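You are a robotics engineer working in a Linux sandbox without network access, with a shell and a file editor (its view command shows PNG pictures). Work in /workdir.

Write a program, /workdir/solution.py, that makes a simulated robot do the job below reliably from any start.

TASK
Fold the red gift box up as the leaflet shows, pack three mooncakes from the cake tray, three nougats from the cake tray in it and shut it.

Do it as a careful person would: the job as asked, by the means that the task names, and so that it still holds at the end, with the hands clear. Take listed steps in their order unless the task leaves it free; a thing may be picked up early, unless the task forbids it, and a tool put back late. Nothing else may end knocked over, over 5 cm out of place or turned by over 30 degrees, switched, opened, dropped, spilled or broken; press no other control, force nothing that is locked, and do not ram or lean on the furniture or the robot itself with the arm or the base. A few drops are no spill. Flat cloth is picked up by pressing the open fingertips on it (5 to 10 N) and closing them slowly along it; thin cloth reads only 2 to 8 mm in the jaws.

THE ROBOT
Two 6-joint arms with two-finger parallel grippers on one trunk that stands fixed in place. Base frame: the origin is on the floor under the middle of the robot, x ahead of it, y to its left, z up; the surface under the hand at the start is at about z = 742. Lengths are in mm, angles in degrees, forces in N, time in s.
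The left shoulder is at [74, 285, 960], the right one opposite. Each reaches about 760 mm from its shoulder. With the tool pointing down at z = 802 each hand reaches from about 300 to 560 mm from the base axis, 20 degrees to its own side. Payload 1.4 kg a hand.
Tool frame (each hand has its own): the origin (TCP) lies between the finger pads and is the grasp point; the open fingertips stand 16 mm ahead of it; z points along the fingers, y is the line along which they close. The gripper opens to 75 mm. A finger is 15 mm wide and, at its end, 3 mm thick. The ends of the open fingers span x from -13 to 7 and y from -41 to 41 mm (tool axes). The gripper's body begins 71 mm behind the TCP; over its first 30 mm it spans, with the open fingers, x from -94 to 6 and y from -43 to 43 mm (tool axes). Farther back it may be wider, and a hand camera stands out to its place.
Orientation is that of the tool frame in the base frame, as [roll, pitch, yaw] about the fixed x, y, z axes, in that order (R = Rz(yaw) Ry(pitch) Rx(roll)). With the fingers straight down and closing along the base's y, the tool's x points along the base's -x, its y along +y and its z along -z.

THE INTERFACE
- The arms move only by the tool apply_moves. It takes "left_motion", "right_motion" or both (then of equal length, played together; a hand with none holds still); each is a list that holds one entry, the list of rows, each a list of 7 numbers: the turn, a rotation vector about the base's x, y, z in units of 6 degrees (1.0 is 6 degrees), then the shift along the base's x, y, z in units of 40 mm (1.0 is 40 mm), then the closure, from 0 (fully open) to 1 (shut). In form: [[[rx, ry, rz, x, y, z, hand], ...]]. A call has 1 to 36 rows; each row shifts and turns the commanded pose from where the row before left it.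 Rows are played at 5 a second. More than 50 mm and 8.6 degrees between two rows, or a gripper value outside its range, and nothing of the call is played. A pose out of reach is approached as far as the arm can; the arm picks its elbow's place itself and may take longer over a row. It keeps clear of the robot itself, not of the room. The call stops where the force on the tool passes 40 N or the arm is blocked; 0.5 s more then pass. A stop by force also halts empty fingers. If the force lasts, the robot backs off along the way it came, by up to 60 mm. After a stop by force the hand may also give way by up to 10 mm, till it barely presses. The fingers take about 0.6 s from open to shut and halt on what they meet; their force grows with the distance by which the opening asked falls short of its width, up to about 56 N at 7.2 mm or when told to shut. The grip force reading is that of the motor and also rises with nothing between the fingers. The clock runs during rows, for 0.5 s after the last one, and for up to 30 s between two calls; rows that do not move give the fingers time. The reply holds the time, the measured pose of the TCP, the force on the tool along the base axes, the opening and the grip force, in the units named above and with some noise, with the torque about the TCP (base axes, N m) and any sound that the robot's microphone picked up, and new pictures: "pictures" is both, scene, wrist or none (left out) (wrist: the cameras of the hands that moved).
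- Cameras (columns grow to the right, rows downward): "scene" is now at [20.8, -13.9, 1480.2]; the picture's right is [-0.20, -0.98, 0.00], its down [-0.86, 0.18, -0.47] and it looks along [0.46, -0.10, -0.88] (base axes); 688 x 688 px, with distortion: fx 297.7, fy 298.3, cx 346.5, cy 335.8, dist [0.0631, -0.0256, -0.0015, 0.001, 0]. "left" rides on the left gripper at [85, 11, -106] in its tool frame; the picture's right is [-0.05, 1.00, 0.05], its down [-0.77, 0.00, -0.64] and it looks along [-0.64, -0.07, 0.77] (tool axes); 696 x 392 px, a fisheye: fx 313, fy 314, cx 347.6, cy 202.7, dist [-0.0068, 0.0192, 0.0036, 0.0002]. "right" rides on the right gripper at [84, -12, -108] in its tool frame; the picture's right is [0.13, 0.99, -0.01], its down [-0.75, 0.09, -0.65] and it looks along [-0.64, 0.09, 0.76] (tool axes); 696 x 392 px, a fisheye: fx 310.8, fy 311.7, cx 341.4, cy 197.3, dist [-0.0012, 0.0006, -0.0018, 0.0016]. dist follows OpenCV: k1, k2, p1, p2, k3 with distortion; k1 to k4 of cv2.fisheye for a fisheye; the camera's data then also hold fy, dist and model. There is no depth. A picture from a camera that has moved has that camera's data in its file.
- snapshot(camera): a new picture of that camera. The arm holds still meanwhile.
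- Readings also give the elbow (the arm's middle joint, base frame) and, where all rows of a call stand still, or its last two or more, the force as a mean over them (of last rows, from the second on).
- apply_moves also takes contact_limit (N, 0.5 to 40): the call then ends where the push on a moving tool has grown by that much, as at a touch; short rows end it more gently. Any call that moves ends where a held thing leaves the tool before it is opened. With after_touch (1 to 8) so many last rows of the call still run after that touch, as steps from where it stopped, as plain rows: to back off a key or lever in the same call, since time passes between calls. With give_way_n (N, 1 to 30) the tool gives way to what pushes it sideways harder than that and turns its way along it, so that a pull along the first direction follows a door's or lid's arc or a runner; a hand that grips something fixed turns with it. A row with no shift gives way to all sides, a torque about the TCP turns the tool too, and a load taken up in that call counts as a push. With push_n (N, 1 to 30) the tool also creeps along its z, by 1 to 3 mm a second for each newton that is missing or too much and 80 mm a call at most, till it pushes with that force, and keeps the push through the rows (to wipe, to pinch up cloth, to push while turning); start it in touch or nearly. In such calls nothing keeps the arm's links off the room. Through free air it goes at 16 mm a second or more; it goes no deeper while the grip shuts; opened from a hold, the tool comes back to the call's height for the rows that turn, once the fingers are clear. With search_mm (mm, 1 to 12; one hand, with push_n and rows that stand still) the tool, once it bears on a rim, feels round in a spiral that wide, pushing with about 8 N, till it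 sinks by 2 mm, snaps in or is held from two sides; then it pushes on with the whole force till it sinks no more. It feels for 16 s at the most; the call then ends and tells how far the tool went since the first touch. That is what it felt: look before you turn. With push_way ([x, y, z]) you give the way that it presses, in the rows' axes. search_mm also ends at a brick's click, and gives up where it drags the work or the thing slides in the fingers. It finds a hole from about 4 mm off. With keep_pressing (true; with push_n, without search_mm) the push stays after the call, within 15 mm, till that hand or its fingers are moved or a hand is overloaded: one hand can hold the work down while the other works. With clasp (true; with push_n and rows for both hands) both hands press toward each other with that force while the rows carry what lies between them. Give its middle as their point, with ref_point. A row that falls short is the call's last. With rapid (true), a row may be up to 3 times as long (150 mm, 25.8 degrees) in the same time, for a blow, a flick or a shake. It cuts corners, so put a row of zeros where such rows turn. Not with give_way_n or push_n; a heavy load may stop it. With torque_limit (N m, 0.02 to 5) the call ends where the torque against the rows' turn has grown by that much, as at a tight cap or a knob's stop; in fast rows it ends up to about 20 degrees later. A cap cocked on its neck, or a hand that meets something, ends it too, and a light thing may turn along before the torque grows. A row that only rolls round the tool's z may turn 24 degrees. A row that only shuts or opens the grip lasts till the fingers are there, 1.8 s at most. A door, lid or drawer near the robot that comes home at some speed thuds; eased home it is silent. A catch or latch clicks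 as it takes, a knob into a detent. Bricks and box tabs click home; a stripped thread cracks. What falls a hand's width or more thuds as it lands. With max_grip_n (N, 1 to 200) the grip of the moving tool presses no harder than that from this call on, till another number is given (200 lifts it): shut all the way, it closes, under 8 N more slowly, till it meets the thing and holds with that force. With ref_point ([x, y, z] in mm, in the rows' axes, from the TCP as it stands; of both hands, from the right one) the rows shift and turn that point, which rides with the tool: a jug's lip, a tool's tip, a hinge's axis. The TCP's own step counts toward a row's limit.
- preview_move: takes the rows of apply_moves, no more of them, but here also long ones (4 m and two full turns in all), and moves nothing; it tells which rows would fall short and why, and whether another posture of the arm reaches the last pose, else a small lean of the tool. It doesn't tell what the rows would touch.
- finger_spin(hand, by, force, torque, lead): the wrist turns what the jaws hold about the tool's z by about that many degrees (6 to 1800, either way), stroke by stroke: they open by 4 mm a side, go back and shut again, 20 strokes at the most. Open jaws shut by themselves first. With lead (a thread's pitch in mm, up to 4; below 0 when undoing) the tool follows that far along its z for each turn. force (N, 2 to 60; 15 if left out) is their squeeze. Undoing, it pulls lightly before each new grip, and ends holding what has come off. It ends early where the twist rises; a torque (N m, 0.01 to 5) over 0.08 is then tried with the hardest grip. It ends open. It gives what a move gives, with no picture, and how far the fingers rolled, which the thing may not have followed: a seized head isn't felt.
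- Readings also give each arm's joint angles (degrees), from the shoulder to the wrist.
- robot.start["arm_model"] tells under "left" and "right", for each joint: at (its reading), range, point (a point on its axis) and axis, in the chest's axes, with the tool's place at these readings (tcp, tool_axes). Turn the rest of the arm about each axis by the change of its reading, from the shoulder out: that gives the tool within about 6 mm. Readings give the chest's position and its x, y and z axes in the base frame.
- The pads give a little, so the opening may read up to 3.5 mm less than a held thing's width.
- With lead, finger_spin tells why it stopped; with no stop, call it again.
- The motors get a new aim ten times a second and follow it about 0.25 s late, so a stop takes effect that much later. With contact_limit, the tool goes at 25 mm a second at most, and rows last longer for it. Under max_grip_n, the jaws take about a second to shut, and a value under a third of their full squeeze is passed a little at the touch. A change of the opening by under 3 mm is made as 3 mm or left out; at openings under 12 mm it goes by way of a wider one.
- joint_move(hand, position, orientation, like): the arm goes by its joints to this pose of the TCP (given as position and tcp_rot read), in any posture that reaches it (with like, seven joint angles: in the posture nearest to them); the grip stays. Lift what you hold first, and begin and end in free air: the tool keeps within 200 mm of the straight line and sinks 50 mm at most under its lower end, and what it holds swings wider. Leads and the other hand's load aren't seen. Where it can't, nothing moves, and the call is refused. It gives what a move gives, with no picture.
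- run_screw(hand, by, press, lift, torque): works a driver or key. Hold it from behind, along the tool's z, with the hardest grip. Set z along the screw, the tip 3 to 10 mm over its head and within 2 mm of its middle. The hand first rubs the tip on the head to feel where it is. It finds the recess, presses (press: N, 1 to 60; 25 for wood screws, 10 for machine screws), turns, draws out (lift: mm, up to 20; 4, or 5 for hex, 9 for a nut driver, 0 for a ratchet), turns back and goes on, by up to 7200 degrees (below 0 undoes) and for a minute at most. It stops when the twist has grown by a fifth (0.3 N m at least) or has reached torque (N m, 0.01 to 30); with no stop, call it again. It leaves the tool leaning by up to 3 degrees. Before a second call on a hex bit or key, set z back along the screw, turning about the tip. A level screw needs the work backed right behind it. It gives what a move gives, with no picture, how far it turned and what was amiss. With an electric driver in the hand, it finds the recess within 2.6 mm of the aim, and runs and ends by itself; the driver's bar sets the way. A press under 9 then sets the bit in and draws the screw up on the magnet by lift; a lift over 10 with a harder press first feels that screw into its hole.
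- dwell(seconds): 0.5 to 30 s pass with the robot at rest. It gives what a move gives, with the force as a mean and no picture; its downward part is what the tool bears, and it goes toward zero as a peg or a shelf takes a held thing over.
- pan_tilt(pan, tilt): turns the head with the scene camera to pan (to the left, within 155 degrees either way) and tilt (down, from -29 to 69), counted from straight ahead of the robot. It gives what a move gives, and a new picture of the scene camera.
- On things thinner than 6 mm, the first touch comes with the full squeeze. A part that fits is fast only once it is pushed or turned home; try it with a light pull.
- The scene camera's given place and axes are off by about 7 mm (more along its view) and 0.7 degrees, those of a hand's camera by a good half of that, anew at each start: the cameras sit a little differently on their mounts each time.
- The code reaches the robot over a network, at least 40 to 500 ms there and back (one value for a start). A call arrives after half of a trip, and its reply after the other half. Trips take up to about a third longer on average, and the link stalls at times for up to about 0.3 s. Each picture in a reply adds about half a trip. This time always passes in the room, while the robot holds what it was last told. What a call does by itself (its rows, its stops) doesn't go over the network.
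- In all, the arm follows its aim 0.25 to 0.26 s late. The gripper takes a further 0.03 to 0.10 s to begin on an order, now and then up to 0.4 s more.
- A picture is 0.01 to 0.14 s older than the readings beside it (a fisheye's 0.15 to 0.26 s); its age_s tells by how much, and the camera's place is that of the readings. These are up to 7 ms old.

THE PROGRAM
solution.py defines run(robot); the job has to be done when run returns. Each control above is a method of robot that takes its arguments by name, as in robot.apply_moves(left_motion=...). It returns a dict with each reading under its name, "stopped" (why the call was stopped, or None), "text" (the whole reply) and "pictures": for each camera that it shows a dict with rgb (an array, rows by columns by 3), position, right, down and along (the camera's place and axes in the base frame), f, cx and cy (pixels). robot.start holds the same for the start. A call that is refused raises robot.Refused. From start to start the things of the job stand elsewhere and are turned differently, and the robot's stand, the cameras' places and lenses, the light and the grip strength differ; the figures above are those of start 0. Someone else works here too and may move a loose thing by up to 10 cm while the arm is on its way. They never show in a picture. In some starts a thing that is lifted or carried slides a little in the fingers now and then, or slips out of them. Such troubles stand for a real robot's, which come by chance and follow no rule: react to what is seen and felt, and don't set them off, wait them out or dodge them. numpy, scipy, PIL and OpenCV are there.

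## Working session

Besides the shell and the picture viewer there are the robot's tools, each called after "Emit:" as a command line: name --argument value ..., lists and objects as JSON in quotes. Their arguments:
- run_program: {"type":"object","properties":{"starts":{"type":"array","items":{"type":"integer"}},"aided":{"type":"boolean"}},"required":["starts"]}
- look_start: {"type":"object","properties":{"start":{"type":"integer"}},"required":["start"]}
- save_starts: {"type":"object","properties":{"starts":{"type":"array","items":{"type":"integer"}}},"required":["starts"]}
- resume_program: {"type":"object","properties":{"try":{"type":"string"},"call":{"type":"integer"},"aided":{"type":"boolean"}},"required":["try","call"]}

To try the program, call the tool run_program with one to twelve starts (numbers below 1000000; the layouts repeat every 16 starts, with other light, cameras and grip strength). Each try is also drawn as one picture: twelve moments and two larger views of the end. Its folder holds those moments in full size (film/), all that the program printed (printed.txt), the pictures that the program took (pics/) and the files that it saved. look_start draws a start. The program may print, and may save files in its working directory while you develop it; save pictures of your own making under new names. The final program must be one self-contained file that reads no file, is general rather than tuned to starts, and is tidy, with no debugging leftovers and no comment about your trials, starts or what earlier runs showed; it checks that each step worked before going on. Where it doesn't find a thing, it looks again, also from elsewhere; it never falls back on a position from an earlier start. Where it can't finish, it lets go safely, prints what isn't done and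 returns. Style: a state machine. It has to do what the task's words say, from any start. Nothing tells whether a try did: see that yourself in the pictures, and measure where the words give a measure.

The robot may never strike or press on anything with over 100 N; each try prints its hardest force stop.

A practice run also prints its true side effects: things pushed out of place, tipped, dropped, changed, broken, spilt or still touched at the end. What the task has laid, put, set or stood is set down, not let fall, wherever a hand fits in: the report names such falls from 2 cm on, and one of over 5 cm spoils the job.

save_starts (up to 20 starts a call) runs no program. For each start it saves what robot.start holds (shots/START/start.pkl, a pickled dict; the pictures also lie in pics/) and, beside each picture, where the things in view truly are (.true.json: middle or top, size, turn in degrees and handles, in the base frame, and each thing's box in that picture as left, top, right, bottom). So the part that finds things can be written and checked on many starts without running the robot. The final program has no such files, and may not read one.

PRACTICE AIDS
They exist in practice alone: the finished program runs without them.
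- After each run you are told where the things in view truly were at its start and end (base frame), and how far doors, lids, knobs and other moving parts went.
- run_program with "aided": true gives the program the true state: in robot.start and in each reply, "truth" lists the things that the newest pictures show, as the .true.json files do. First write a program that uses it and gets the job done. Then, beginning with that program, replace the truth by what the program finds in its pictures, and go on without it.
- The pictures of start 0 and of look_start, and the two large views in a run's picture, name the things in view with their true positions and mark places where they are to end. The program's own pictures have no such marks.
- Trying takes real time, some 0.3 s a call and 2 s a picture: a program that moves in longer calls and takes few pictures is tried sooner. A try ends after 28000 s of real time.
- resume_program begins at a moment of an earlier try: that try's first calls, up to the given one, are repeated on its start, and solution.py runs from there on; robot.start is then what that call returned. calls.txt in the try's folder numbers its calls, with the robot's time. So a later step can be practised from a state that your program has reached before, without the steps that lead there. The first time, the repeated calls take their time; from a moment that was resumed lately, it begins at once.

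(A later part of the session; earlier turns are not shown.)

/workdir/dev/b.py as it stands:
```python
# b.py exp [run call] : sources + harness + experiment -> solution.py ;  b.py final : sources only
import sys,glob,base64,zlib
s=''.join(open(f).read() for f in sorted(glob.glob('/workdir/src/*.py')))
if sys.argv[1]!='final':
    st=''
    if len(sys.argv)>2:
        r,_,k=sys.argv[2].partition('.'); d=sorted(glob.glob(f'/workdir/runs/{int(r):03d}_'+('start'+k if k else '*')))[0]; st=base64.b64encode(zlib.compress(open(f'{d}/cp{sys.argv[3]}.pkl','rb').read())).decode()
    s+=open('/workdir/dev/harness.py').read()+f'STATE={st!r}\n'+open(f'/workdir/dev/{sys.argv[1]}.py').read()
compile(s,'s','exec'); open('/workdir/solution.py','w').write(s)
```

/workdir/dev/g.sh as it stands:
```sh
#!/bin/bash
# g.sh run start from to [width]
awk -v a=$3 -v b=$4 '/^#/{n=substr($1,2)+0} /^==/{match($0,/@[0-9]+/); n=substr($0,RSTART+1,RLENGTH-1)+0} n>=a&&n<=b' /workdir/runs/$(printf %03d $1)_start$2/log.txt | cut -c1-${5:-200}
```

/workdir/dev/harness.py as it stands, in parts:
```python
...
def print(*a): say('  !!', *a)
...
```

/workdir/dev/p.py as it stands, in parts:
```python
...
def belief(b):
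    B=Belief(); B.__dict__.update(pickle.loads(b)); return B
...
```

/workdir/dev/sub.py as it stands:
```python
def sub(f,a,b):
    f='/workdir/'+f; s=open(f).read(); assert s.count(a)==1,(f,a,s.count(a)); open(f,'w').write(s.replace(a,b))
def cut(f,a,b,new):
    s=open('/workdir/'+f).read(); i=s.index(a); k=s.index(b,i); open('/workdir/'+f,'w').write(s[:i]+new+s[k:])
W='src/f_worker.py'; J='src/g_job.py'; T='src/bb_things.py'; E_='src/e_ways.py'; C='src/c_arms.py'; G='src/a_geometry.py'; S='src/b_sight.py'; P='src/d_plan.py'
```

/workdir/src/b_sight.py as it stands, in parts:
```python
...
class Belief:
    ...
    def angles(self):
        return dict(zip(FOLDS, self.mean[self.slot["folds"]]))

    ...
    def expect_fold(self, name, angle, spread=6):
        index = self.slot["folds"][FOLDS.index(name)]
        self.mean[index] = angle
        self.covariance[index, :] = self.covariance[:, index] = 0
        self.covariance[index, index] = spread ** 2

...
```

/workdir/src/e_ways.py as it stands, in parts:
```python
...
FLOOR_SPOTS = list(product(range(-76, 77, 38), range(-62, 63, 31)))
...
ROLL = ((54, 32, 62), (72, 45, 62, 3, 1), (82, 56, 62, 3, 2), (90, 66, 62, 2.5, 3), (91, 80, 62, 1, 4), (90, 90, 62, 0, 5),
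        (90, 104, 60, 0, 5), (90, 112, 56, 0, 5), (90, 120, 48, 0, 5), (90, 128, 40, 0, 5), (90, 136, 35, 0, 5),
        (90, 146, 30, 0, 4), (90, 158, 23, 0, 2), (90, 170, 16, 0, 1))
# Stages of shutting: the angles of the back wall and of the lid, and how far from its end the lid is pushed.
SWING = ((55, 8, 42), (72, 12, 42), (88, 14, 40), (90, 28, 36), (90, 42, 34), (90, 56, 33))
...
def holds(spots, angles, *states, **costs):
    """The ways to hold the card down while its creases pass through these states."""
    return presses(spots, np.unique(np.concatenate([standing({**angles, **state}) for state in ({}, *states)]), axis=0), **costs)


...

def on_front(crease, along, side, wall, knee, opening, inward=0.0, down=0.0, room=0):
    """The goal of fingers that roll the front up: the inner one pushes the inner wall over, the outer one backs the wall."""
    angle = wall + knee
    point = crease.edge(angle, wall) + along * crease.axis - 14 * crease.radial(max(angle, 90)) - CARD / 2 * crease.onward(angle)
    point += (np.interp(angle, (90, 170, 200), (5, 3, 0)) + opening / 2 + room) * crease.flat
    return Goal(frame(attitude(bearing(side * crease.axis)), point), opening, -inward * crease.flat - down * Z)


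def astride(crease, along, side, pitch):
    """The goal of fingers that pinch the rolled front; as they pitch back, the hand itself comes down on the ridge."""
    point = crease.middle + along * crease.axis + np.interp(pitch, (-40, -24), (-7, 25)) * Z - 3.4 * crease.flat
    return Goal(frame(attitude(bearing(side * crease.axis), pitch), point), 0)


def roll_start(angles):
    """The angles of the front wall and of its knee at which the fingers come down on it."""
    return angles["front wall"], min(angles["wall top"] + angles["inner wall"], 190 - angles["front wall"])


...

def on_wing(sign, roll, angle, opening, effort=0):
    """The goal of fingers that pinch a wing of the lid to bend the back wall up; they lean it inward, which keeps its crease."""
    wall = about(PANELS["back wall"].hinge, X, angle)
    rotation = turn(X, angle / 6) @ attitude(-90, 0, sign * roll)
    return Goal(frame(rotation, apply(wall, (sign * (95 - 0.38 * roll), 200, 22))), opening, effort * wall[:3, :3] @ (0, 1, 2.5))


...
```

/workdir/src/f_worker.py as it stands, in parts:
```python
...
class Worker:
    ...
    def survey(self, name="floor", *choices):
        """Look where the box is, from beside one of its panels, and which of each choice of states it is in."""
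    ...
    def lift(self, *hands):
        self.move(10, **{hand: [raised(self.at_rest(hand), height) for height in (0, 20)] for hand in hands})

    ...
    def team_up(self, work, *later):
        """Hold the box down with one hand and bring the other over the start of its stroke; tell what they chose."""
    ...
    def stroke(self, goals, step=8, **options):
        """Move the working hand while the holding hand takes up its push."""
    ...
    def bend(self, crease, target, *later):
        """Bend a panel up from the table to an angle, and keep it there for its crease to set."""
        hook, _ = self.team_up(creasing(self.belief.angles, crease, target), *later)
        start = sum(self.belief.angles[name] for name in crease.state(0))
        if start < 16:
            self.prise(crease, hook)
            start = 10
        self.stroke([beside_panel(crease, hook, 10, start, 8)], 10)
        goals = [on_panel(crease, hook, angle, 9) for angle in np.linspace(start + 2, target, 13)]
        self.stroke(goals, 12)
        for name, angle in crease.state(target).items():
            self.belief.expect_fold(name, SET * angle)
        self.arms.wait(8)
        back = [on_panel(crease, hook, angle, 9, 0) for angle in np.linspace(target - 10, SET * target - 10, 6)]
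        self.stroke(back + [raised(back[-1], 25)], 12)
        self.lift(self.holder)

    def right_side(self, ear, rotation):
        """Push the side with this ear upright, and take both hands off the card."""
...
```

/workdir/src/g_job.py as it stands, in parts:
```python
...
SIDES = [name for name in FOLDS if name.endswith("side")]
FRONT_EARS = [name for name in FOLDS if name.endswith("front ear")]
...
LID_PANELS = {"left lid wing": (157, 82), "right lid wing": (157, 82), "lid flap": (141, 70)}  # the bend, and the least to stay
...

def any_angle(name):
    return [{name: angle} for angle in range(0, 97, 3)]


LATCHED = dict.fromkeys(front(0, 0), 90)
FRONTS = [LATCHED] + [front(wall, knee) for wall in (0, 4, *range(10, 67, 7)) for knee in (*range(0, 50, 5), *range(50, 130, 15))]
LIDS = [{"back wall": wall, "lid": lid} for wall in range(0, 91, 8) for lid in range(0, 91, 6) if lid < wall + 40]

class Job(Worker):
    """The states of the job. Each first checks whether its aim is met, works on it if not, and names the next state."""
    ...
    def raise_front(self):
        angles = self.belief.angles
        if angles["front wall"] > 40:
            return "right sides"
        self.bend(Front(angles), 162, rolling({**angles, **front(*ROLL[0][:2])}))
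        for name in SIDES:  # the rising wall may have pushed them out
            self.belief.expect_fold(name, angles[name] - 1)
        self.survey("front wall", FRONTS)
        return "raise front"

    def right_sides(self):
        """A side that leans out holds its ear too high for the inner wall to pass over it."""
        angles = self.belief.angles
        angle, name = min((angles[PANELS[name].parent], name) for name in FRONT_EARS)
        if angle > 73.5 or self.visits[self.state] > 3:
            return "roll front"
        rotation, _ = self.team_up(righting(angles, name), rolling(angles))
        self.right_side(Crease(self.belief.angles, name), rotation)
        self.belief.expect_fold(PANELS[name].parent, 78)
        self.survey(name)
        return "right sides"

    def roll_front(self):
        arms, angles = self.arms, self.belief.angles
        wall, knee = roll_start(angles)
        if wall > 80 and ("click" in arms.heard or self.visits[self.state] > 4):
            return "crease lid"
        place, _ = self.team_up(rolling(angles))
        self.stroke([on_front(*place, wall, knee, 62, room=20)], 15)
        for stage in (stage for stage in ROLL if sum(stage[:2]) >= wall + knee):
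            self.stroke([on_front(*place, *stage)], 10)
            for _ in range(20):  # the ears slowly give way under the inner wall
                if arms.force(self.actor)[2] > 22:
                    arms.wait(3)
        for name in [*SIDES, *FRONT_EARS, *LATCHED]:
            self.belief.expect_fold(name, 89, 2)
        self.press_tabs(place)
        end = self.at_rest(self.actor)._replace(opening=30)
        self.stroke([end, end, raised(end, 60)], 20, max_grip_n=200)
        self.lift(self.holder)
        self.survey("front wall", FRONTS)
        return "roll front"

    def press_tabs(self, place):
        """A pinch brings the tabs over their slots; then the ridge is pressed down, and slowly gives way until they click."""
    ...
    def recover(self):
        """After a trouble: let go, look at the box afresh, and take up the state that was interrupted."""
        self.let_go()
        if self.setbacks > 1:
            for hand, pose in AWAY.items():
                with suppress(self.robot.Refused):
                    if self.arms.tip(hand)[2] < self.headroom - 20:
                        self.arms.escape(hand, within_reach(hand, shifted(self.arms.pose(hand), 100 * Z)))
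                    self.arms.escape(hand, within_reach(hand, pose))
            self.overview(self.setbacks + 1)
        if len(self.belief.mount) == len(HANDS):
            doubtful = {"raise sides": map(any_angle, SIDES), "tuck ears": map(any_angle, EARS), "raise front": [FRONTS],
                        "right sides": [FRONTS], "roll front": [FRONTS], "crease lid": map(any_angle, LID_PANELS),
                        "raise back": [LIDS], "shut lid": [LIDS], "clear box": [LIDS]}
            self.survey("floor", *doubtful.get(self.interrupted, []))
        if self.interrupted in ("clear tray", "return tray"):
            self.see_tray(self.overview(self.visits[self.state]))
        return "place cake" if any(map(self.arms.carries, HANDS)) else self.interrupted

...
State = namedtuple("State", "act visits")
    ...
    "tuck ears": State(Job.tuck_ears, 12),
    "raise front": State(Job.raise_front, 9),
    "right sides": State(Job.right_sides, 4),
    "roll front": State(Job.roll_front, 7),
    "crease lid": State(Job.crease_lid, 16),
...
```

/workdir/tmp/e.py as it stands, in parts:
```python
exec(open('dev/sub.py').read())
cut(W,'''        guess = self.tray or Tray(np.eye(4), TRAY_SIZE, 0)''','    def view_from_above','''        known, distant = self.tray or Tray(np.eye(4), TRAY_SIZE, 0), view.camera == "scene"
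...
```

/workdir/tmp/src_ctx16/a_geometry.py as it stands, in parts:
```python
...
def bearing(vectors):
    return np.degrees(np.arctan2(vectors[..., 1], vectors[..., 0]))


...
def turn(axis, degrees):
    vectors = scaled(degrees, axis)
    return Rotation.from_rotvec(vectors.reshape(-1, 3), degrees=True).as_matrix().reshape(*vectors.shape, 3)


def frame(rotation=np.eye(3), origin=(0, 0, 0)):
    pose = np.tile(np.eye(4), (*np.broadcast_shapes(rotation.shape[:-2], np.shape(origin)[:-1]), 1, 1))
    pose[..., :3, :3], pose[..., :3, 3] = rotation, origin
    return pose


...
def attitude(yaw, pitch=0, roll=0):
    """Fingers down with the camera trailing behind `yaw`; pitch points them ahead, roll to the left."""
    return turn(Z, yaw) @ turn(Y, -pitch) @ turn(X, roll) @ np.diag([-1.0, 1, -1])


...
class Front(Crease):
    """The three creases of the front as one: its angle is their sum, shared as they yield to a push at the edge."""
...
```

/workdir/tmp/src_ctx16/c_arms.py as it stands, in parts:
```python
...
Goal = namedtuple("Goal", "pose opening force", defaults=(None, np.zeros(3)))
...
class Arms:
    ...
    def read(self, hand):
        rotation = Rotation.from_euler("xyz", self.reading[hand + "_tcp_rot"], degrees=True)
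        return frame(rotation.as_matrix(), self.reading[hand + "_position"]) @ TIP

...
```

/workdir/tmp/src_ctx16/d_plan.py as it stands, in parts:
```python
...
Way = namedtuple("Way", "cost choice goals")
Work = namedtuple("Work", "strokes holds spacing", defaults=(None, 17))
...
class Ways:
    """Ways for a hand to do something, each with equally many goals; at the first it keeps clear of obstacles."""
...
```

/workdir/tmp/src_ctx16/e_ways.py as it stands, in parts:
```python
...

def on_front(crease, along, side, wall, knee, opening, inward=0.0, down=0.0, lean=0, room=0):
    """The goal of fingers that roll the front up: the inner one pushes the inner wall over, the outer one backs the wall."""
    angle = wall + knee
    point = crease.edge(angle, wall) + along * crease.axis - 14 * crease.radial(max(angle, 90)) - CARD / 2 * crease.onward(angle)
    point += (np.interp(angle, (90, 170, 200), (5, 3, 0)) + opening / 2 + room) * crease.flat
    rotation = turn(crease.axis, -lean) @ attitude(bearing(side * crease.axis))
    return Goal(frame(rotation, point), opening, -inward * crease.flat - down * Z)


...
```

```bash
cd /workdir && grep -n "roll_start\|on_front" src/*.py && sed -n '/^class Crease/,$p' src/a_geometry.py && cat > tmp/ed.py <<'E'
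exec(open('dev/sub.py').read())
sub(E_,'''def on_front(crease, along, side, wall, knee, opening, inward=0.0, down=0.0, room=0):''','''def on_front(crease, along, side, wall, knee, opening, inward=0.0, down=0.0, lean=0, room=0):''')
sub(E_,'''    point += (np.interp(angle, (90, 170, 200), (5, 3, 0)) + opening / 2 + room) * crease.flat
    return Goal(frame(attitude(bearing(side * crease.axis)), point), opening, -inward * crease.flat - down * Z)''',
'''    point += (np.interp(angle, (90, 170, 200), (5, 3, 0)) + room) * crease.flat + opening / 2 * turn(X, lean) @ crease.flat
    return Goal(frame(turn(X, lean) @ attitude(bearing(side * crease.axis)), point), opening, -inward * crease.flat - down * Z)''')
cut(E_,'def roll_start(angles):','def on_wing(','''def roll_stages(angles):
    """The stages that are left of rolling the front, from the one at which the fingers come down on it."""
    wall, knee = angles["front wall"], min(angles["wall top"] + angles["inner wall"], 190 - angles["front wall"])
    if wall < 80 and knee > BENT_KNEE:
        return [(wall, knee, 62, 0, 0, 28), *(stage for stage in REROLL if stage[0] > wall), *ROLL[-5:]]
    return [(wall, knee, 62), *(stage for stage in ROLL if sum(stage[:2]) >= wall + knee)]


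def rolling(angles):
    """Rolling the inner wall over the ears and pressing its tabs home."""
    crease, ways = Front(angles), []
    start, *stages = roll_stages(angles)
    for offset, side in product((55, 75), (1, -1)):
        place = crease, -offset * side, side
        goals = [on_front(*place, *stage) for stage in stages[::-4][::-1]]
        ways.append(Way(0.2 * offset, place, [on_front(*place, *start, room=20), *goals, astride(*place, -27)]))
    return Work(Ways(ways), holds(FLOOR_SPOTS, angles, {"front wall": 90, "wall top": 20, "inner wall": 70}))


''')
sub(E_,'''# Stages of shutting:''','''# A front that springs open again keeps its knee bent; the fingers then lean, so that the outer one reaches down to the wall.
BENT_KNEE = 70
REROLL = ((55, 104, 52, 3, 0, 28), (72, 104, 48, 3, 0, 28), (90, 104, 45, 3, 1, 28), (90, 118, 41, 2, 4, 14))
# Stages of shutting:''')
sub(J,'''        if angles["front wall"] > 40:
            return "right sides"''','''        if angles["front wall"] > 40 or angles["wall top"] + angles["inner wall"] > BENT_KNEE:
            return "right sides"''')
sub(J,'''angle > 73.5 or self.visits[self.state] > 3:''','''angle > 73.5 or self.visits[self.state] % 4 == 0:''')
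cut(J,'''        wall, knee = roll_start(angles)
        if wall > 80''','''            self.stroke([on_front(*place, *stage)], 10)''','''        if angles["front wall"] > 80 and ("click" in arms.heard or self.visits[self.state] > 5):
            return "crease lid"
        start, *stages = roll_stages(angles)
        place, _ = self.team_up(rolling(angles))
        self.stroke([on_front(*place, *start, room=20)], 15)
        for stage in stages:
''')
sub(J,'''        for name in [*SIDES, *FRONT_EARS, *LATCHED]:
            self.belief.expect_fold(name, 89, 2)
        self.press_tabs(place)
''','''        for name in [*SIDES, *FRONT_EARS]:
            self.belief.expect_fold(name, (angles[name] + 89) / 2)
        self.press_tabs(place)
        for name in [*LATCHED, *(SIDES + FRONT_EARS if "click" in arms.heard else [])]:
            self.belief.expect_fold(name, 89, 2)
''')
sub(J,'''        self.survey("front wall", FRONTS)
        return "roll front"''','''        self.survey("front wall", FRONTS)
        return "raise front"''')
sub(J,'State(Job.raise_front, 9)','State(Job.raise_front, 16)')
sub(J,'State(Job.right_sides, 4)','State(Job.right_sides, 16)')
sub(J,'State(Job.roll_front, 7)','State(Job.roll_front, 8)')
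E
cp -r src tmp/src_ctx18 && python tmp/ed.py && python - <<'E'
R=list(range(14)); print(R[1::4], R[::-4][::-1], R[1:][::-4][::-1])
E
cat dev/e10.py; ls dev
```

```text
src/e_ways.py:155:def on_front(crease, along, side, wall, knee, opening, inward=0.0, down=0.0, room=0):
src/e_ways.py:169:def roll_start(angles):
src/e_ways.py:177:    start = *roll_start(angles), 62
src/e_ways.py:180:        goals = [on_front(*place, *start, room=20), *(on_front(*place, *stage) for stage in ROLL[1::4]), astride(*place, -27)]
src/g_job.py:104:        wall, knee = roll_start(angles)
src/g_job.py:108:        self.stroke([on_front(*place, wall, knee, 62, room=20)], 15)
src/g_job.py:110:            self.stroke([on_front(*place, *stage)], 10)
class Crease:
    """A crease in the box frame, with the ways in which its panel points and moves at each angle."""

    AJAR = 48  # bent this far, it no longer springs back flat
    LEVER = 36  # held nearer to its far edge than this, the card tips up instead of bending

    def __init__(self, angles, name):
        panel = PANELS[name]
        pose = panel_poses(np.eye(4), angles)[panel.parent]
        self.name, self.middle = name, apply(pose, panel.hinge)
        self.flat, self.normal = pose[:3, :3] @ panel.outward, pose[:3, 2]
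        self.axis = np.cross(self.flat, self.normal)
        self.span = length(panel.corners[1] - panel.corners[0])
        depths = (panel.corners - panel.hinge) @ panel.outward
        self.depth = depths.max()
        self.thrust = 3.8 * self.span / self.depth  # on the cut edge, for friction to lift it
        rim = (apply(pose, panel.corners[depths > self.depth - 1]) - self.middle) @ self.axis
        self.places = np.linspace(rim.min() + 18, rim.max() - 18, 5)  # along the cut edge opposite

    def radial(self, angle):
        return turn(self.axis, angle) @ self.flat

    def onward(self, angle):
        return self.radial(angle + 90)

    def edge(self, angle):
        return self.middle + self.depth * self.radial(angle)

    def push(self, angle, radius):
        """The force that bends the crease this far."""
        return self.onward(angle) * 0.014 * self.span * (11 + angle - 0.6 * max(angle - 35, 0)) / radius

    def state(self, angle):
        return {self.name: angle}


def front(wall, knee):
    """The creases of the front; the two on either side of the wall top make its knee."""
    top = max(0.55 * min(knee, 60), knee - 120)
    return {"front wall": wall, "wall top": top, "inner wall": knee - top}


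class Front(Crease):
    """The three creases of the front as one: its angle is their sum, shared as they yield to a push at the edge."""

    AJAR, LEVER = 68, 0

    def __init__(self, angles):
        super().__init__(angles, "front wall")
        self.depth, self.thrust, self.places = 49.6, 11, (-22, 0, 22)  # between the tabs

    @staticmethod
    def wall(angle):
        return np.interp(angle, (0, 38, 56, 78, 140, 152), (0, 2, 12, 30, 90, 92))

    def edge(self, angle, wall=None):
        wall = self.wall(angle) if wall is None else wall
        return self.middle + (53.1, 6.8, self.depth) @ self.radial(np.linspace(wall, angle, 3))

    def push(self, angle, radius):
        return self.onward(angle) * min(30 + 2 * angle, 110) / radius

    def state(self, angle):
        return front(self.wall(angle), angle - self.wall(angle))


[1, 5, 9, 13] [1, 5, 9, 13] [1, 5, 9, 13]
def main(j): until(j,'raise sides'); say('END', j.state)
ag.py
b.py
c.sh
cakeset.py
cat.py
ck.py
col.py
colfit.py
dark.py
e1.py
e10.py
e2.py
e3.py
e4.py
e5.py
e6.py
e7.py
e8.py
e9.py
expo.py
expo2.py
fake.py
feas.py
ff.py
fit0.py
full.py
g.sh
harness.py
hd.py
l.sh
lev.py
lib0.py
ll.sh
meet.py
mk.py
mont.py
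moved.py
ng.py
ov.py
p.py
pinchstat.py
pk.py
pr.py
rf.py
rollstat.py
rp.py
s.py
scenes.py
sd.py
sd2.py
shut_ok.py
sl.py
sub.py
sum.py
t.py
tov.py
tprof.py
tr.py
trays.py
trayset.py
tref.py
trefs.py
trim.py
trs.py
trt.py
trt2.py
tsc.py
tset2.py
tv.py
v.py
ver.py
ver2.py
why.py
```

```bash
cd /workdir && echo "def main(j): until(j,'crease lid'); say('END', j.state)" > dev/e11.py && export OMP_NUM_THREADS=1 && python dev/b.py full && (python dev/fake.py 17 | tail -3 & python dev/fake.py 24 | tail -3; wait); python dev/b.py e11 111.136 378; head -5 runs/111_start136/calls.txt; sed -n 376,381p runs/111_start136/calls.txt | cut -c1-120
```

```text
17 cpu 90 |fb|ft|ct|rs slide (360,30,19)|rs slide (420,0,19)|te|te|te|te|rf slide (380,-60,19)|rf slide (380,-60,-15)|cl slide (420,60,15)|cl|cl slide (400,30,-15)|rb|fc......|sl|cb|cb|rt|rt|cl END done|e
24 cpu 133 |fb|ft|ct slide (380,60,5)|rs|rs|te|te|te|te|rf|rf slide (400,-60,5) ARMS ['bend', 'stroke'] (5) ARMS ['bend', 'lift'] (5)|cl|cl|cl slide (380,90,5)|rb slide (400,-30,5)|fc......|sl|cb|cb|rt|rt|cl END done|e
1 5.2 s apply_moves
2 6.7 s pan_tilt
3 6.9 s snapshot
4 11.8 s apply_moves
5 11.9 s snapshot
376 859.8 s snapshot
377 860.2 s snapshot
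378 860.4 s snapshot
379 869.5 s apply_moves
380 869.6 s snapshot
381 869.9 s snapshot
```

Emit:
resume_program --try "111_start136" --call 378 --aided true

```text
start 136: the program ran to its end; ended at 916 s after 35 calls; force stops 0; side effects: gift tray was pushed out of place; picture: runs/112_start136/film.png
truly, at the start (base frame, mm): red gift box middle [284.0, 386.0, 743.0], turned 5.0 degrees; mooncake middle [400.0, -38.0, 756.0], turned 130.0 degrees; red gift box inside top [284.0, 388.0, 744.0], turned 5.0 degrees; mooncake middle [338.0, -94.0, 756.0], turned -64.0 degrees; mooncake middle [419.0, 53.0, 756.0], turned 132.0 degrees; nougat middle [351.0, 23.0, 755.0], turned -23.0 degrees; nougat middle [470.0, -24.0, 755.0], turned 133.0 degrees; nougat middle [277.0, -24.0, 755.0], turned 50.0 degrees; red gift box front wall middle [293.0, 273.0, 743.0], turned to -0.0 degrees (shut 90.0, open 0.0); red gift box wall top middle [296.0, 243.0, 743.0], turned to -0.0 degrees (shut 90.0, open 0.0); red gift box inner wall middle [298.0, 214.0, 743.0], turned to -0.0 degrees (shut 90.0, open 0.0); red gift box left front ear middle [166.0, 263.0, 743.0], turned to -0.0 degrees (shut 90.0, open 0.0); red gift box right front ear middle [421.0, 285.0, 743.0], turned to 0.0 degrees (shut 90.0, open 0.0); red gift box left side middle [156.0, 375.0, 743.0], turned to 0.0 degrees (shut 90.0, open 0.0); red gift box right side middle [411.0, 397.0, 743.0], turned to 0.0 degrees (shut 90.0, open 0.0); red gift box back wall middle [274.0, 499.0, 743.0], turned to -0.0 degrees (shut 90.0, open 0.0)
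truly, at the end (base frame, mm): red gift box middle [355.0, 58.0, 743.0], turned 11.0 degrees; mooncake middle [433.0, -314.0, 756.0], turned 130.0 degrees; red gift box inside top [355.0, 60.0, 744.0], turned 11.0 degrees; mooncake middle [371.0, -371.0, 756.0], turned -64.0 degrees; mooncake middle [452.0, -224.0, 756.0], turned 132.0 degrees; nougat middle [384.0, -254.0, 755.0], turned -23.0 degrees; nougat middle [502.0, -300.0, 755.0], turned 133.0 degrees; nougat middle [310.0, -301.0, 755.0], turned 50.0 degrees; red gift box left back ear middle [267.0, 130.0, 770.0], turned to 82.2 degrees (shut 90.0, open 0.0); red gift box back wall middle [334.0, 170.0, 743.0], turned to 0.0 degrees (shut 90.0, open 0.0); red gift box left side middle [255.0, 39.0, 770.0], turned to 88.9 degrees (shut 90.0, open 0.0); red gift box right back ear middle [411.0, 154.0, 770.0], turned to 90.5 degrees (shut 90.0, open 0.0); red gift box left front ear middle [300.0, -37.0, 770.0], turned to 89.6 degrees (shut 90.0, open 0.0); red gift box lid middle [313.0, 276.0, 743.0], turned to -0.0 degrees (shut 90.0, open 0.0); red gift box wall top middle [371.0, -24.0, 796.0], turned to 80.8 degrees (shut 90.0, open 0.0); red gift box right side middle [455.0, 78.0, 770.0], turned to 88.9 degrees (shut 90.0, open 0.0)
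truly, parts that move: red gift box front wall turns from 90 (shut) to 0 (open) degrees: -0 at the start, -0 to 94.5 on the way, 89.5 at the end; red gift box wall top turns from 90 (shut) to 0 (open) degrees: -0 at the start, -0 to 80.8 on the way, 80.8 at the end; red gift box inner wall turns from 90 (shut) to 0 (open) degrees: -0 at the start, -0.3 to 112.1 on the way, 98.3 at the end; red gift box left front ear turns from 90 (shut) to 0 (open) degrees: -0 at the start, -1.4 to 141 on the way, 89.6 at the end; red gift box right front ear turns from 90 (shut) to 0 (open) degrees: 0 at the start, -3.3 to 142.4 on the way, 83.4 at the end; red gift box left side turns from 90 (shut) to 0 (open) degrees: 0 at the start, 0 to 134.9 on the way, 88.9 at the end; red gift box right side turns from 90 (shut) to 0 (open) degrees: 0 at the start, 0 to 136.1 on the way, 88.9 at the end; red gift box back wall turns from 90 (shut) to 0 (open) degrees: -0 at the start, -0.2 to 0.6 on the way, 0 at the end
```

```bash
cd /workdir && dev/g.sh 112 136 378 420 150; python dev/b.py e11 111.136 471; dev/g.sh 111 136 462 471 150
```

```text
#379 l[-0.1 66.6 68.3] F(0 -0 2) w0 r[-54.7 -133.5 68.4] F(1 -2 2) w64 fw=54
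   gl 0.93
   ways r(55,-1)28 l(0,62)26
#382 l[0.0 65.4 2.7] F(-4 1 3) w0
#383 l[-1.5 64.9 1.1] F(-3 3 14) w0
#384 l[-8.7 68.8 -4.0] F(0 -1 23) w0 rgb=(354,57,743,9,0)
#385 l[-8.7 68.8 -4.0] F(1 -0 23) w0 r[-55.1 -133.1 48.1] F(0 -1 2) w64
#386 l[-8.6 68.1 -4.0] F(-0 4 24) w0 r[-54.7 -81.8 52.6] F(-3 -3 2) w48 rgb=(355,57,743,9,0) lfe=85 iw=62 wt=39 fw=69
#387 l[-8.6 68.1 -4.0] F(-2 4 25) w0 r[-55.0 -64.9 42.8] F(3 -3 3) w45 lfe=109 wt=35 iw=61 fw=92 ls=82
#388 l[-8.7 68.5 -4.5] F(-1 1 25) w0 r[-55.7 -65.6 44.0] F(1 -9 19) w41 wt=33 iw=65 ls=83
#389 l[-9.0 68.9 -5.0] F(0 0 23) w0 r[-57.4 -69.1 46.3] F(3 -4 26) w41 wt=32 iw=68 ls=84
#390 rgb=(354,57,743,9,0) lfe=106 iw=75 fw=91 ls=86
#391 lfe=89 iw=81 wt=47 fw=85
#392 l[-9.2 68.9 -5.1] F(1 1 24) w0 r[-53.5 -72.9 29.9] F(-1 -1 5) w35 iw=86 wt=50 fw=88 ls=85
#393 l[-9.2 68.9 -5.1] F(-1 0 24) w0 r[-53.5 -75.2 25.8] F(-1 -1 4) w30 iw=94 wt=52 ls=86
#394 l[-9.2 68.9 -5.1] F(-0 0 24) w0 r[-54.6 -78.1 21.8] F(-0 0 4) w21 rgb=(355,57,743,9,0) lfe=90 iw=102 fw=89 wt=59 ls=87
#395 l[-1.6 60.1 1.9] F(-0 1 5) w0 r[-55.4 -80.8 20.1] F(0 1 0) w16 !stopped in row 1 (right hand): the held thing left the tool; the commanded pose i
#396 l[-10.3 65.4 -5.9] F(1 0 26) w0 r[-57.0 -84.7 24.0] F(-5 -2 -2) w9 rgb=(355,57,744,8,1) bw=1 iw=111 fw=90 wt=69
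#397 l[-10.2 65.4 -6.0] F(1 1 25) w0 r[-58.4 -85.0 25.2] F(-6 -4 -1) w9 rgb=(355,57,743,8,0) bw=0
#398 l[-10.2 65.5 -6.0] F(1 0 25) w0 r[-58.3 -85.1 25.1] F(-6 -3 -2) w9 iw=112 wt=68
#399 l[-10.1 65.5 -6.0] F(1 -0 26) w0 r[-58.3 -85.1 25.5] F(-8 -4 -1) w9 rgb=(355,57,743,9,0)
#400 l[-10.0 65.5 -6.0] F(0 -0 26) w0 r[-58.5 -85.1 25.1] F(-10 -6 -1) w9
#401 l[-10.0 65.5 -6.0] F(2 -0 25) w0 r[-58.7 -85.0 24.9] F(-3 -0 1) w9
#402 l[-9.5 65.5 -6.1] F(3 -1 23) w0 r[-57.7 -85.4 24.8] F(-5 -2 4) w9 rgb=(356,57,743,9,0)
#403 l[-8.6 65.0 -6.1] F(3 -2 21) w0 r[-55.8 -86.7 24.0] F(-10 -5 9) w9 rgb=(357,57,743,9,0)
#404 l[-7.4 64.9 -5.5] F(1 -1 22) w0 r[-53.3 -88.9 24.2] F(-14 -6 15) w9 rgb=(359,56,744,10,0) iw=111 wt=69
#405 l[-7.1 64.6 -5.1] F(1 -2 23) w0 r[-52.2 -89.6 25.2] F(-8 -0 16) w9 rgb=(359,56,744,11,1) iw=108 wt=72
#406 l[-6.3 64.0 -4.8] F(2 -2 19) w0 r[-52.3 -89.8 23.7] F(-6 0 19) w9 rgb=(359,56,743,11,0) iw=105 wt=75 ls=89
#407 l[-6.6 64.2 -5.0] F(3 -2 20) w0 r[-51.9 -90.6 24.5] F(-8 1 22) w9 !heard: click, click rgb=(360,56,744,11,1) iw=100 wt=80
#408 l[-7.5 65.6 -5.9] F(2 -1 23) w0 r[-50.6 -91.1 83.3] F(5 3 -1) w30 rgb=(360,56,743,11,0) wt=81 iw=98
#409 l[-15.5 73.7 7.3] F(0 0 -3) w0 rgb=(355,58,743,11,0)
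#410 l[-47.4 91.8 151.2] F(2 -1 1) w75 r[-98.4 -231.0 157.7] F(1 1 -0) w75 rs=89
   sv 1.00 (348,65,13)e(-7,7,2,2) fw=90 wt=90(81) iw=90(98) ls=87(89) lfe=89 lbe=81 rs=91(89) rfe=89 rbe=90
== roll front @413 t=915 cpu=6
END crease lid
== end @413 t=915 cpu=6
#462 l[-8.5 67.5 -3.0] F(0 0 21) w0 r[-71.1 -86.4 30.0] F(-6 -3 31) w2
#464 l[-3.3 60.8 1.8] F(-2 1 5) w0 r[-73.1 -87.7 39.4] F(1 3 11) w2 !stopped in row 1 (right hand): the force on the tool passed its limit at 48 N (th
  !! roll front: stopped in row 1 (right hand): the force on the tool passed its limit at 48 N (the readings are from after the stop); the commanded p
== roll front @464 t=990 cpu=167
#465 l[3.0 56.1 6.4] F(-1 1 8) w22 r[-74.4 -84.7 35.2] F(3 4 3) w22 rgb=(349,59,743,7,0) lfe=83 iw=91 wt=57 ls=64
#466 l[-3.7 63.0 16.4] F(-0 -1 -2) w22 r[-74.0 -84.0 43.3] F(4 3 -0) w22 rgb=(349,60,743,7,0) iw=80 fw=6 wt=56
#467 l[2.1 68.5 26.9] F(0 -0 -1) w22 r[-61.0 -85.3 50.3] F(7 5 -2) w22 rgb=(353,61,743,9,0) iw=70 fw=14 wt=50
#468 l[-30.0 173.4 153.2] F(-0 1 -0) w73 r[-73.3 -148.1 149.1] F(3 2 1) w74 rgb=(353,62,743,9,0) iw=57 wt=42 fw=18
   sv 0.79 (345,66,10)e(-8,4,3,1) fw=22(18) wt=33(42) ls=86(64)
== recover @471 t=998 cpu=169
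   slide (320,0,10)
```

```bash
cd /workdir && cat > tmp/ed.py <<'E'
exec(open('dev/sub.py').read())
sub(J,'''        for name in [*SIDES, *FRONT_EARS]:
            self.belief.expect_fold(name, (angles[name] + 89) / 2)
        self.press_tabs(place)
        for name in [*LATCHED, *(SIDES + FRONT_EARS if "click" in arms.heard else [])]:
            self.belief.expect_fold(name, 89, 2)
''','''        for name in [*SIDES, *FRONT_EARS, *LATCHED]:
            self.belief.expect_fold(name, 89, 2)
        self.press_tabs(place)
''')
sub(J,'''        self.lift(self.holder)
        self.survey("front wall", FRONTS)
        return "raise front"''','''        self.lift(self.holder)
        self.survey("front wall", FRONTS, *(() if "click" in arms.heard else LEANING_SIDES))
        return "raise front"''')
sub(J,'''LIDS = [{''','''LEANING_SIDES = [any_angle(name)[15:31] for name in SIDES]
LIDS = [{''')
sub(J,'''                        "right sides": [FRONTS], "roll front": [FRONTS], "crease lid": map(any_angle, LID_PANELS),
                        "raise back": [LIDS], "shut lid": [LIDS], "clear box": [LIDS]}''','''                        "right sides": [FRONTS], "roll front": [FRONTS, *LEANING_SIDES],
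                        "crease lid": map(any_angle, LID_PANELS), "raise back": [LIDS], "shut lid": [LIDS], "clear box": [LIDS]}''')
sub(J,'''def any_angle(name):
    return [{name: angle} for angle in range(0, 97, 3)]''','''def any_angle(name, least=0):
    return [{name: angle} for angle in range(least, 97, 3)]''')
sub(J,'any_angle(name)[15:31]','any_angle(name, 45)')
E
python tmp/ed.py && python dev/b.py e11 111.136 464
```

```text
(no output)
```

Emit:
resume_program --try "111_start136" --call 464 --aided true

```text
start 136: the program ran to its end; ended at 1481 s after 266 calls; force stops 6, the hardest at 54 N; side effects: gift tray was pushed out of place; picture: runs/113_start136/film.png
truly, at the start (base frame, mm): red gift box middle [284.0, 386.0, 743.0], turned 5.0 degrees; mooncake middle [400.0, -38.0, 756.0], turned 130.0 degrees; red gift box inside top [284.0, 388.0, 744.0], turned 5.0 degrees; mooncake middle [338.0, -94.0, 756.0], turned -64.0 degrees; mooncake middle [419.0, 53.0, 756.0], turned 132.0 degrees; nougat middle [351.0, 23.0, 755.0], turned -23.0 degrees; nougat middle [470.0, -24.0, 755.0], turned 133.0 degrees; nougat middle [277.0, -24.0, 755.0], turned 50.0 degrees; red gift box front wall middle [293.0, 273.0, 743.0], turned to -0.0 degrees (shut 90.0, open 0.0); red gift box wall top middle [296.0, 243.0, 743.0], turned to -0.0 degrees (shut 90.0, open 0.0); red gift box inner wall middle [298.0, 214.0, 743.0], turned to -0.0 degrees (shut 90.0, open 0.0); red gift box left front ear middle [166.0, 263.0, 743.0], turned to -0.0 degrees (shut 90.0, open 0.0); red gift box right front ear middle [421.0, 285.0, 743.0], turned to 0.0 degrees (shut 90.0, open 0.0); red gift box left side middle [156.0, 375.0,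 743.0], turned to 0.0 degrees (shut 90.0, open 0.0); red gift box right side middle [411.0, 397.0, 743.0], turned to 0.0 degrees (shut 90.0, open 0.0); red gift box back wall middle [274.0, 499.0, 743.0], turned to -0.0 degrees (shut 90.0, open 0.0)
truly, at the end (base frame, mm): red gift box middle [354.0, 89.0, 743.0], turned 3.0 degrees; mooncake middle [433.0, -314.0, 756.0], turned 130.0 degrees; red gift box inside top [354.0, 90.0, 744.0], turned 3.0 degrees; mooncake middle [371.0, -371.0, 756.0], turned -64.0 degrees; mooncake middle [452.0, -224.0, 756.0], turned 132.0 degrees; nougat middle [384.0, -254.0, 755.0], turned -23.0 degrees; nougat middle [502.0, -300.0, 755.0], turned 133.0 degrees; nougat middle [310.0, -301.0, 755.0], turned 50.0 degrees; red gift box inner wall middle [360.0, -39.0, 787.0], turned to 57.2 degrees (shut 90.0, open 0.0); red gift box left front ear middle [272.0, -3.0, 779.0], turned to 82.7 degrees (shut 90.0, open 0.0); red gift box wall top middle [361.0, -50.0, 762.0], turned to 46.1 degrees (shut 90.0, open 0.0); red gift box left back ear middle [263.0, 173.0, 779.0], turned to 79.5 degrees (shut 90.0, open 0.0); red gift box front wall middle [360.0, -23.0, 751.0], turned to 16.9 degrees (shut 90.0, open 0.0); red gift box back wall middle [349.0, 202.0, 743.0], turned to -0.0 degrees (shut 90.0, open 0.0); red gift box lid middle [343.0, 310.0, 743.0], turned to -0.0 degrees (shut 90.0, open 0.0); red gift box left lid wing middle [226.0, 307.0, 743.0], turned to 0.4 degrees (shut 90.0, open 0.0)
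truly, parts that move: red gift box front wall turns from 90 (shut) to 0 (open) degrees: -0 at the start, -0 to 59 on the way, 16.9 at the end; red gift box wall top turns from 90 (shut) to 0 (open) degrees: -0 at the start, -0 to 77 on the way, 46.1 at the end; red gift box inner wall turns from 90 (shut) to 0 (open) degrees: -0 at the start, -0 to 102.3 on the way, 57.2 at the end; red gift box left front ear turns from 90 (shut) to 0 (open) degrees: -0 at the start, -0 to 112.6 on the way, 82.7 at the end; red gift box right front ear turns from 90 (shut) to 0 (open) degrees: 0 at the start, 0 to 83.4 on the way, 72.7 at the end; red gift box left side turns from 90 (shut) to 0 (open) degrees: 0 at the start, 0 to 90.1 on the way, 64.4 at the end; red gift box right side turns from 90 (shut) to 0 (open) degrees: 0 at the start, 0 to 86.1 on the way, 80.5 at the end; red gift box back wall turns from 90 (shut) to 0 (open) degrees: -0 at the start, -0.3 to 0.5 on the way, -0 at the end
```

```bash
cd /workdir && dev/g.sh 113 136 464 530 150 | grep -v "^#.*l\[[^r]*$" | head -60; grep "^==\|sv " runs/113_start136/log.txt
```

```text
#465 l[3.9 55.8 6.8] F(0 -0 5) w22 r[-74.7 -84.5 35.7] F(3 3 3) w22 rgb=(349,59,743,7,0) lfe=83 iw=91 wt=57 ls=64
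#466 l[-2.3 62.6 17.7] F(1 -0 -2) w22 r[-73.9 -83.5 43.7] F(7 5 -1) w22 rgb=(349,60,743,7,0) iw=80 fw=7 wt=56
#467 l[3.9 67.7 28.2] F(-1 -0 -2) w22 r[-60.5 -84.1 51.1] F(-3 -2 -0) w22 rgb=(354,62,743,9,0) iw=70 fw=16 wt=50
#468 l[-29.5 172.7 152.8] F(1 -1 -0) w73 r[-73.7 -148.6 149.1] F(1 0 0) w74 iw=57 wt=42 fw=18
   sv 0.98 (346,68,10)e(-8,6,3,1) fw=21(18) wt=34(42) iw=62(57) ls=64 lfe=85(83) lbe=82 rs=82 rfe=83 rbe=90
== recover @471 t=998 cpu=3
#472 l[-42.0 67.1 67.4] F(-1 -0 1) w0 r[-54.1 -175.8 63.1] F(0 -0 1) w62
   gl 0.99
   ways r(55,-1)28 l(-38,62)26
#475 l[-41.2 64.4 3.9] F(-2 3 10) w0 rgb=(354,61,743,9,0)
#476 l[-41.6 64.2 2.8] F(-3 5 14) w0 rgb=(354,60,743,9,0)
#478 l[-46.2 67.9 -0.6] F(2 0 28) w0 r[-52.7 -175.2 38.3] F(0 -1 2) w62
#479 l[-45.0 66.7 0.3] F(0 4 28) w0 r[-52.6 -101.2 51.8] F(-0 -4 1) w53 iw=63 lfe=96 wt=47 fw=45 ls=65
#480 l[-44.9 66.8 0.2] F(1 4 27) w0 r[-54.0 -91.3 50.5] F(2 -16 22) w50 iw=61 wt=46 lfe=108 fw=55 ls=67
#481 l[-44.5 61.8 4.7] F(0 1 4) w0 r[-55.7 -91.0 51.1] F(1 -3 9) w45 !stopped in row 3 (right hand): the force on the tool passed its limit at 49 N (t
  !! roll front: stopped in row 3 (right hand): the force on the tool passed its limit at 49 N (the readings are from after the stop); the commanded p
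== roll front @481 t=1020 cpu=6
#482 l[-38.6 56.9 7.3] F(3 1 6) w22 r[-55.7 -88.6 50.2] F(-1 -3 6) w45 rgb=(350,64,743,9,0) iw=61 lfe=113 fw=59 ls=69
#483 l[-39.7 60.9 18.2] F(-1 -1 -2) w22 r[-57.1 -88.3 59.1] F(-0 -0 -1) w45 rgb=(346,80,743,8,0) iw=62 lfe=83 fw=34
#484 l[-30.0 63.6 28.6] F(0 -1 -1) w22 r[-45.7 -89.4 69.7] F(-4 -1 0) w45 iw=57 wt=42 fw=24
#485 l[-25.6 172.3 154.6] F(2 -0 -0) w75 r[-84.3 -146.4 153.7] F(1 1 -0) w73
   sv 0.98 (337,85,10)e(-9,5,3,2) fw=27(24) ls=68
== recover @488 t=1029 cpu=8
   slide (340,0,10)
#489 l[-113.7 566.5 251.1] F(-0 -4 -2) w75 r[-2.3 39.3 66.8] F(0 0 -0) w0 rs=81 rfe=83
   gl 0.99
   ways r(0,40)14
#491 r[-0.7 40.0 18.4] F(-0 -0 2) w0
#492 r[0.1 40.4 1.9] F(0 1 -0) w0
#493 r[-0.9 40.1 0.2] F(-3 -4 4) w0
#494 r[-14.7 -49.4 -2.8] F(-2 6 14) w0 rgb=(347,6,743,7,0) fw=22 lfe=82
#495 r[-14.9 -57.8 -2.5] F(-1 5 17) w0 rgb=(348,-2,743,7,0) rs=80
#496 r[-16.4 -55.9 13.9] F(0 0 -2) w0
#497 l[-23.7 169.4 154.0] F(-1 2 -0) w75 r[-77.4 -149.0 154.7] F(1 1 -1) w73 wt=41
   sv 0.98 (342,3,9)e(-6,5,3,2)
#501 l[-38.9 65.6 68.6] F(1 0 2) w0 r[-55.6 -168.7 68.9] F(0 -0 1) w61
   gl 0.98
   ways r(55,-1)28 l(-38,62)26
#504 l[-37.6 62.6 4.7] F(-1 1 5) w0 rgb=(348,-3,743,7,0)
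#507 l[-43.3 67.1 -0.3] F(1 1 24) w0 r[-55.7 -168.3 44.2] F(-0 0 2) w61
#508 l[-42.4 66.0 0.4] F(-1 4 25) w0 r[-56.3 -101.8 53.2] F(4 -4 2) w52 lfe=87 iw=63 wt=48 fw=40
#509 l[-42.2 66.2 0.2] F(-1 3 26) w0 r[-57.8 -95.1 51.5] F(6 -17 22) w50 lfe=98 iw=37 wt=74 fw=42 ls=70
#510 l[-41.6 60.8 5.1] F(-1 -1 4) w0 r[-59.3 -101.1 43.8] F(1 -2 4) w46 !stopped in row 3 (right hand): the force on the tool passed its limit at 54 N
  !! roll front: stopped in row 3 (right hand): the force on the tool passed its limit at 54 N (the readings are from after the stop); the commanded p
== roll front @510 t=1082 cpu=15
#511 l[-36.2 55.6 8.2] F(2 -0 5) w22 r[-59.1 -99.8 43.9] F(-0 -1 4) w46 rgb=(344,1,743,7,0) lfe=95 iw=64 lbe=81 wt=62
#512 l[-38.1 60.2 19.0] F(0 -0 -1) w22 r[-57.1 -96.9 57.7] F(1 -0 -2) w46 rgb=(343,5,743,8,0) lfe=83 iw=57 lbe=80 wt=45 fw=24 ls=72
#513 l[-28.8 63.9 29.9] F(0 0 -2) w22 r[-43.1 -95.3 71.7] F(-3 -0 1) w46
#514 l[-25.8 171.1 152.7] F(2 -2 1) w75 r[-74.6 -144.6 157.1] F(2 1 1) w74
   sv 0.98 (336,11,10)e(-7,6,3,2) wt=28(45) iw=71(57)
== recover @517 t=1090 cpu=17
#518 l[-38.9 66.3 67.3] F(-0 -0 2) w0 r[-53.8 -164.2 69.6] F(-0 -1 1) w62
   gl 0.99
   ways r(55,-1)28 l(-38,62)26
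#521 l[-37.9 62.9 4.6] F(-1 2 7) w0 rgb=(343,3,743,8,0)
#522 l[-38.4 62.5 3.3] F(1 5 13) w0 rgb=(343,2,743,8,0)
#524 l[-44.1 67.7 -1.8] F(0 1 26) w0 r[-53.6 -163.9 45.2] F(-1 -1 1) w62
#525 l[-43.0 66.9 -0.2] F(-0 2 26) w0 r[-54.7 -100.1 54.1] F(0 -1 2) w52 iw=62 wt=54 fw=30
#526 l[-42.7 67.1 -0.3] F(-0 2 26) w0 r[-55.6 -94.5 49.0] F(1 -12 13) w49 lfe=95 iw=53 wt=74 ls=74
#527 l[-42.8 66.8 -0.2] F(-1 2 25) w0 r[-53.6 -60.5 41.3] F(-0 -1 0) w45 lfe=97 iw=80 fw=23 wt=75 ls=75
   sv 0.98 (346,68,10)e(-8,6,3,1) fw=21(18) wt=34(42) iw=62(57) ls=64 lfe=85(83) lbe=82 rs=82 rfe=83 rbe=90
== recover @471 t=998 cpu=3
== roll front @481 t=1020 cpu=6
   sv 0.98 (337,85,10)e(-9,5,3,2) fw=27(24) ls=68
== recover @488 t=1029 cpu=8
   sv 0.98 (342,3,9)e(-6,5,3,2)
== roll front @510 t=1082 cpu=15
   sv 0.98 (336,11,10)e(-7,6,3,2) wt=28(45) iw=71(57)
== recover @517 t=1090 cpu=17
== roll front @558 t=1151 cpu=21
   sv 0.94 (332,5,9)e(-6,5,3,2) fw=16(13) wt=34(44) iw=62(55) ls=63
== recover @565 t=1159 cpu=23
   sv 0.97 (331,3,9)e(-6,6,3,2) wt=31(41)
== roll front @625 t=1264 cpu=28
   sv 0.96 (386,133,10)e(-9,8,3,2) wt=31(41) rfe=86(73)
   sv 0.95 (385,132,10)e(-10,7,3,2) wt=32(41) ls=80 rfe=85(73)
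== right sides @652 t=1356 cpu=62
   sv 0.96 (347,117,3)e(-10,7,3,2) wt=33(41) rfe=85(73)
   sv 0.96 (341,94,3)e(-9,6,3,2) wt=33(41) rfe=84(73)
== roll front @723 t=1473 cpu=74
   sv 0.99 (345,95,5)e(-9,6,3,2) wt=30(46) iw=72(57) ls=64 rfe=84(73)
== recover @730 t=1480 cpu=76
== end @730 t=1480 cpu=76
```

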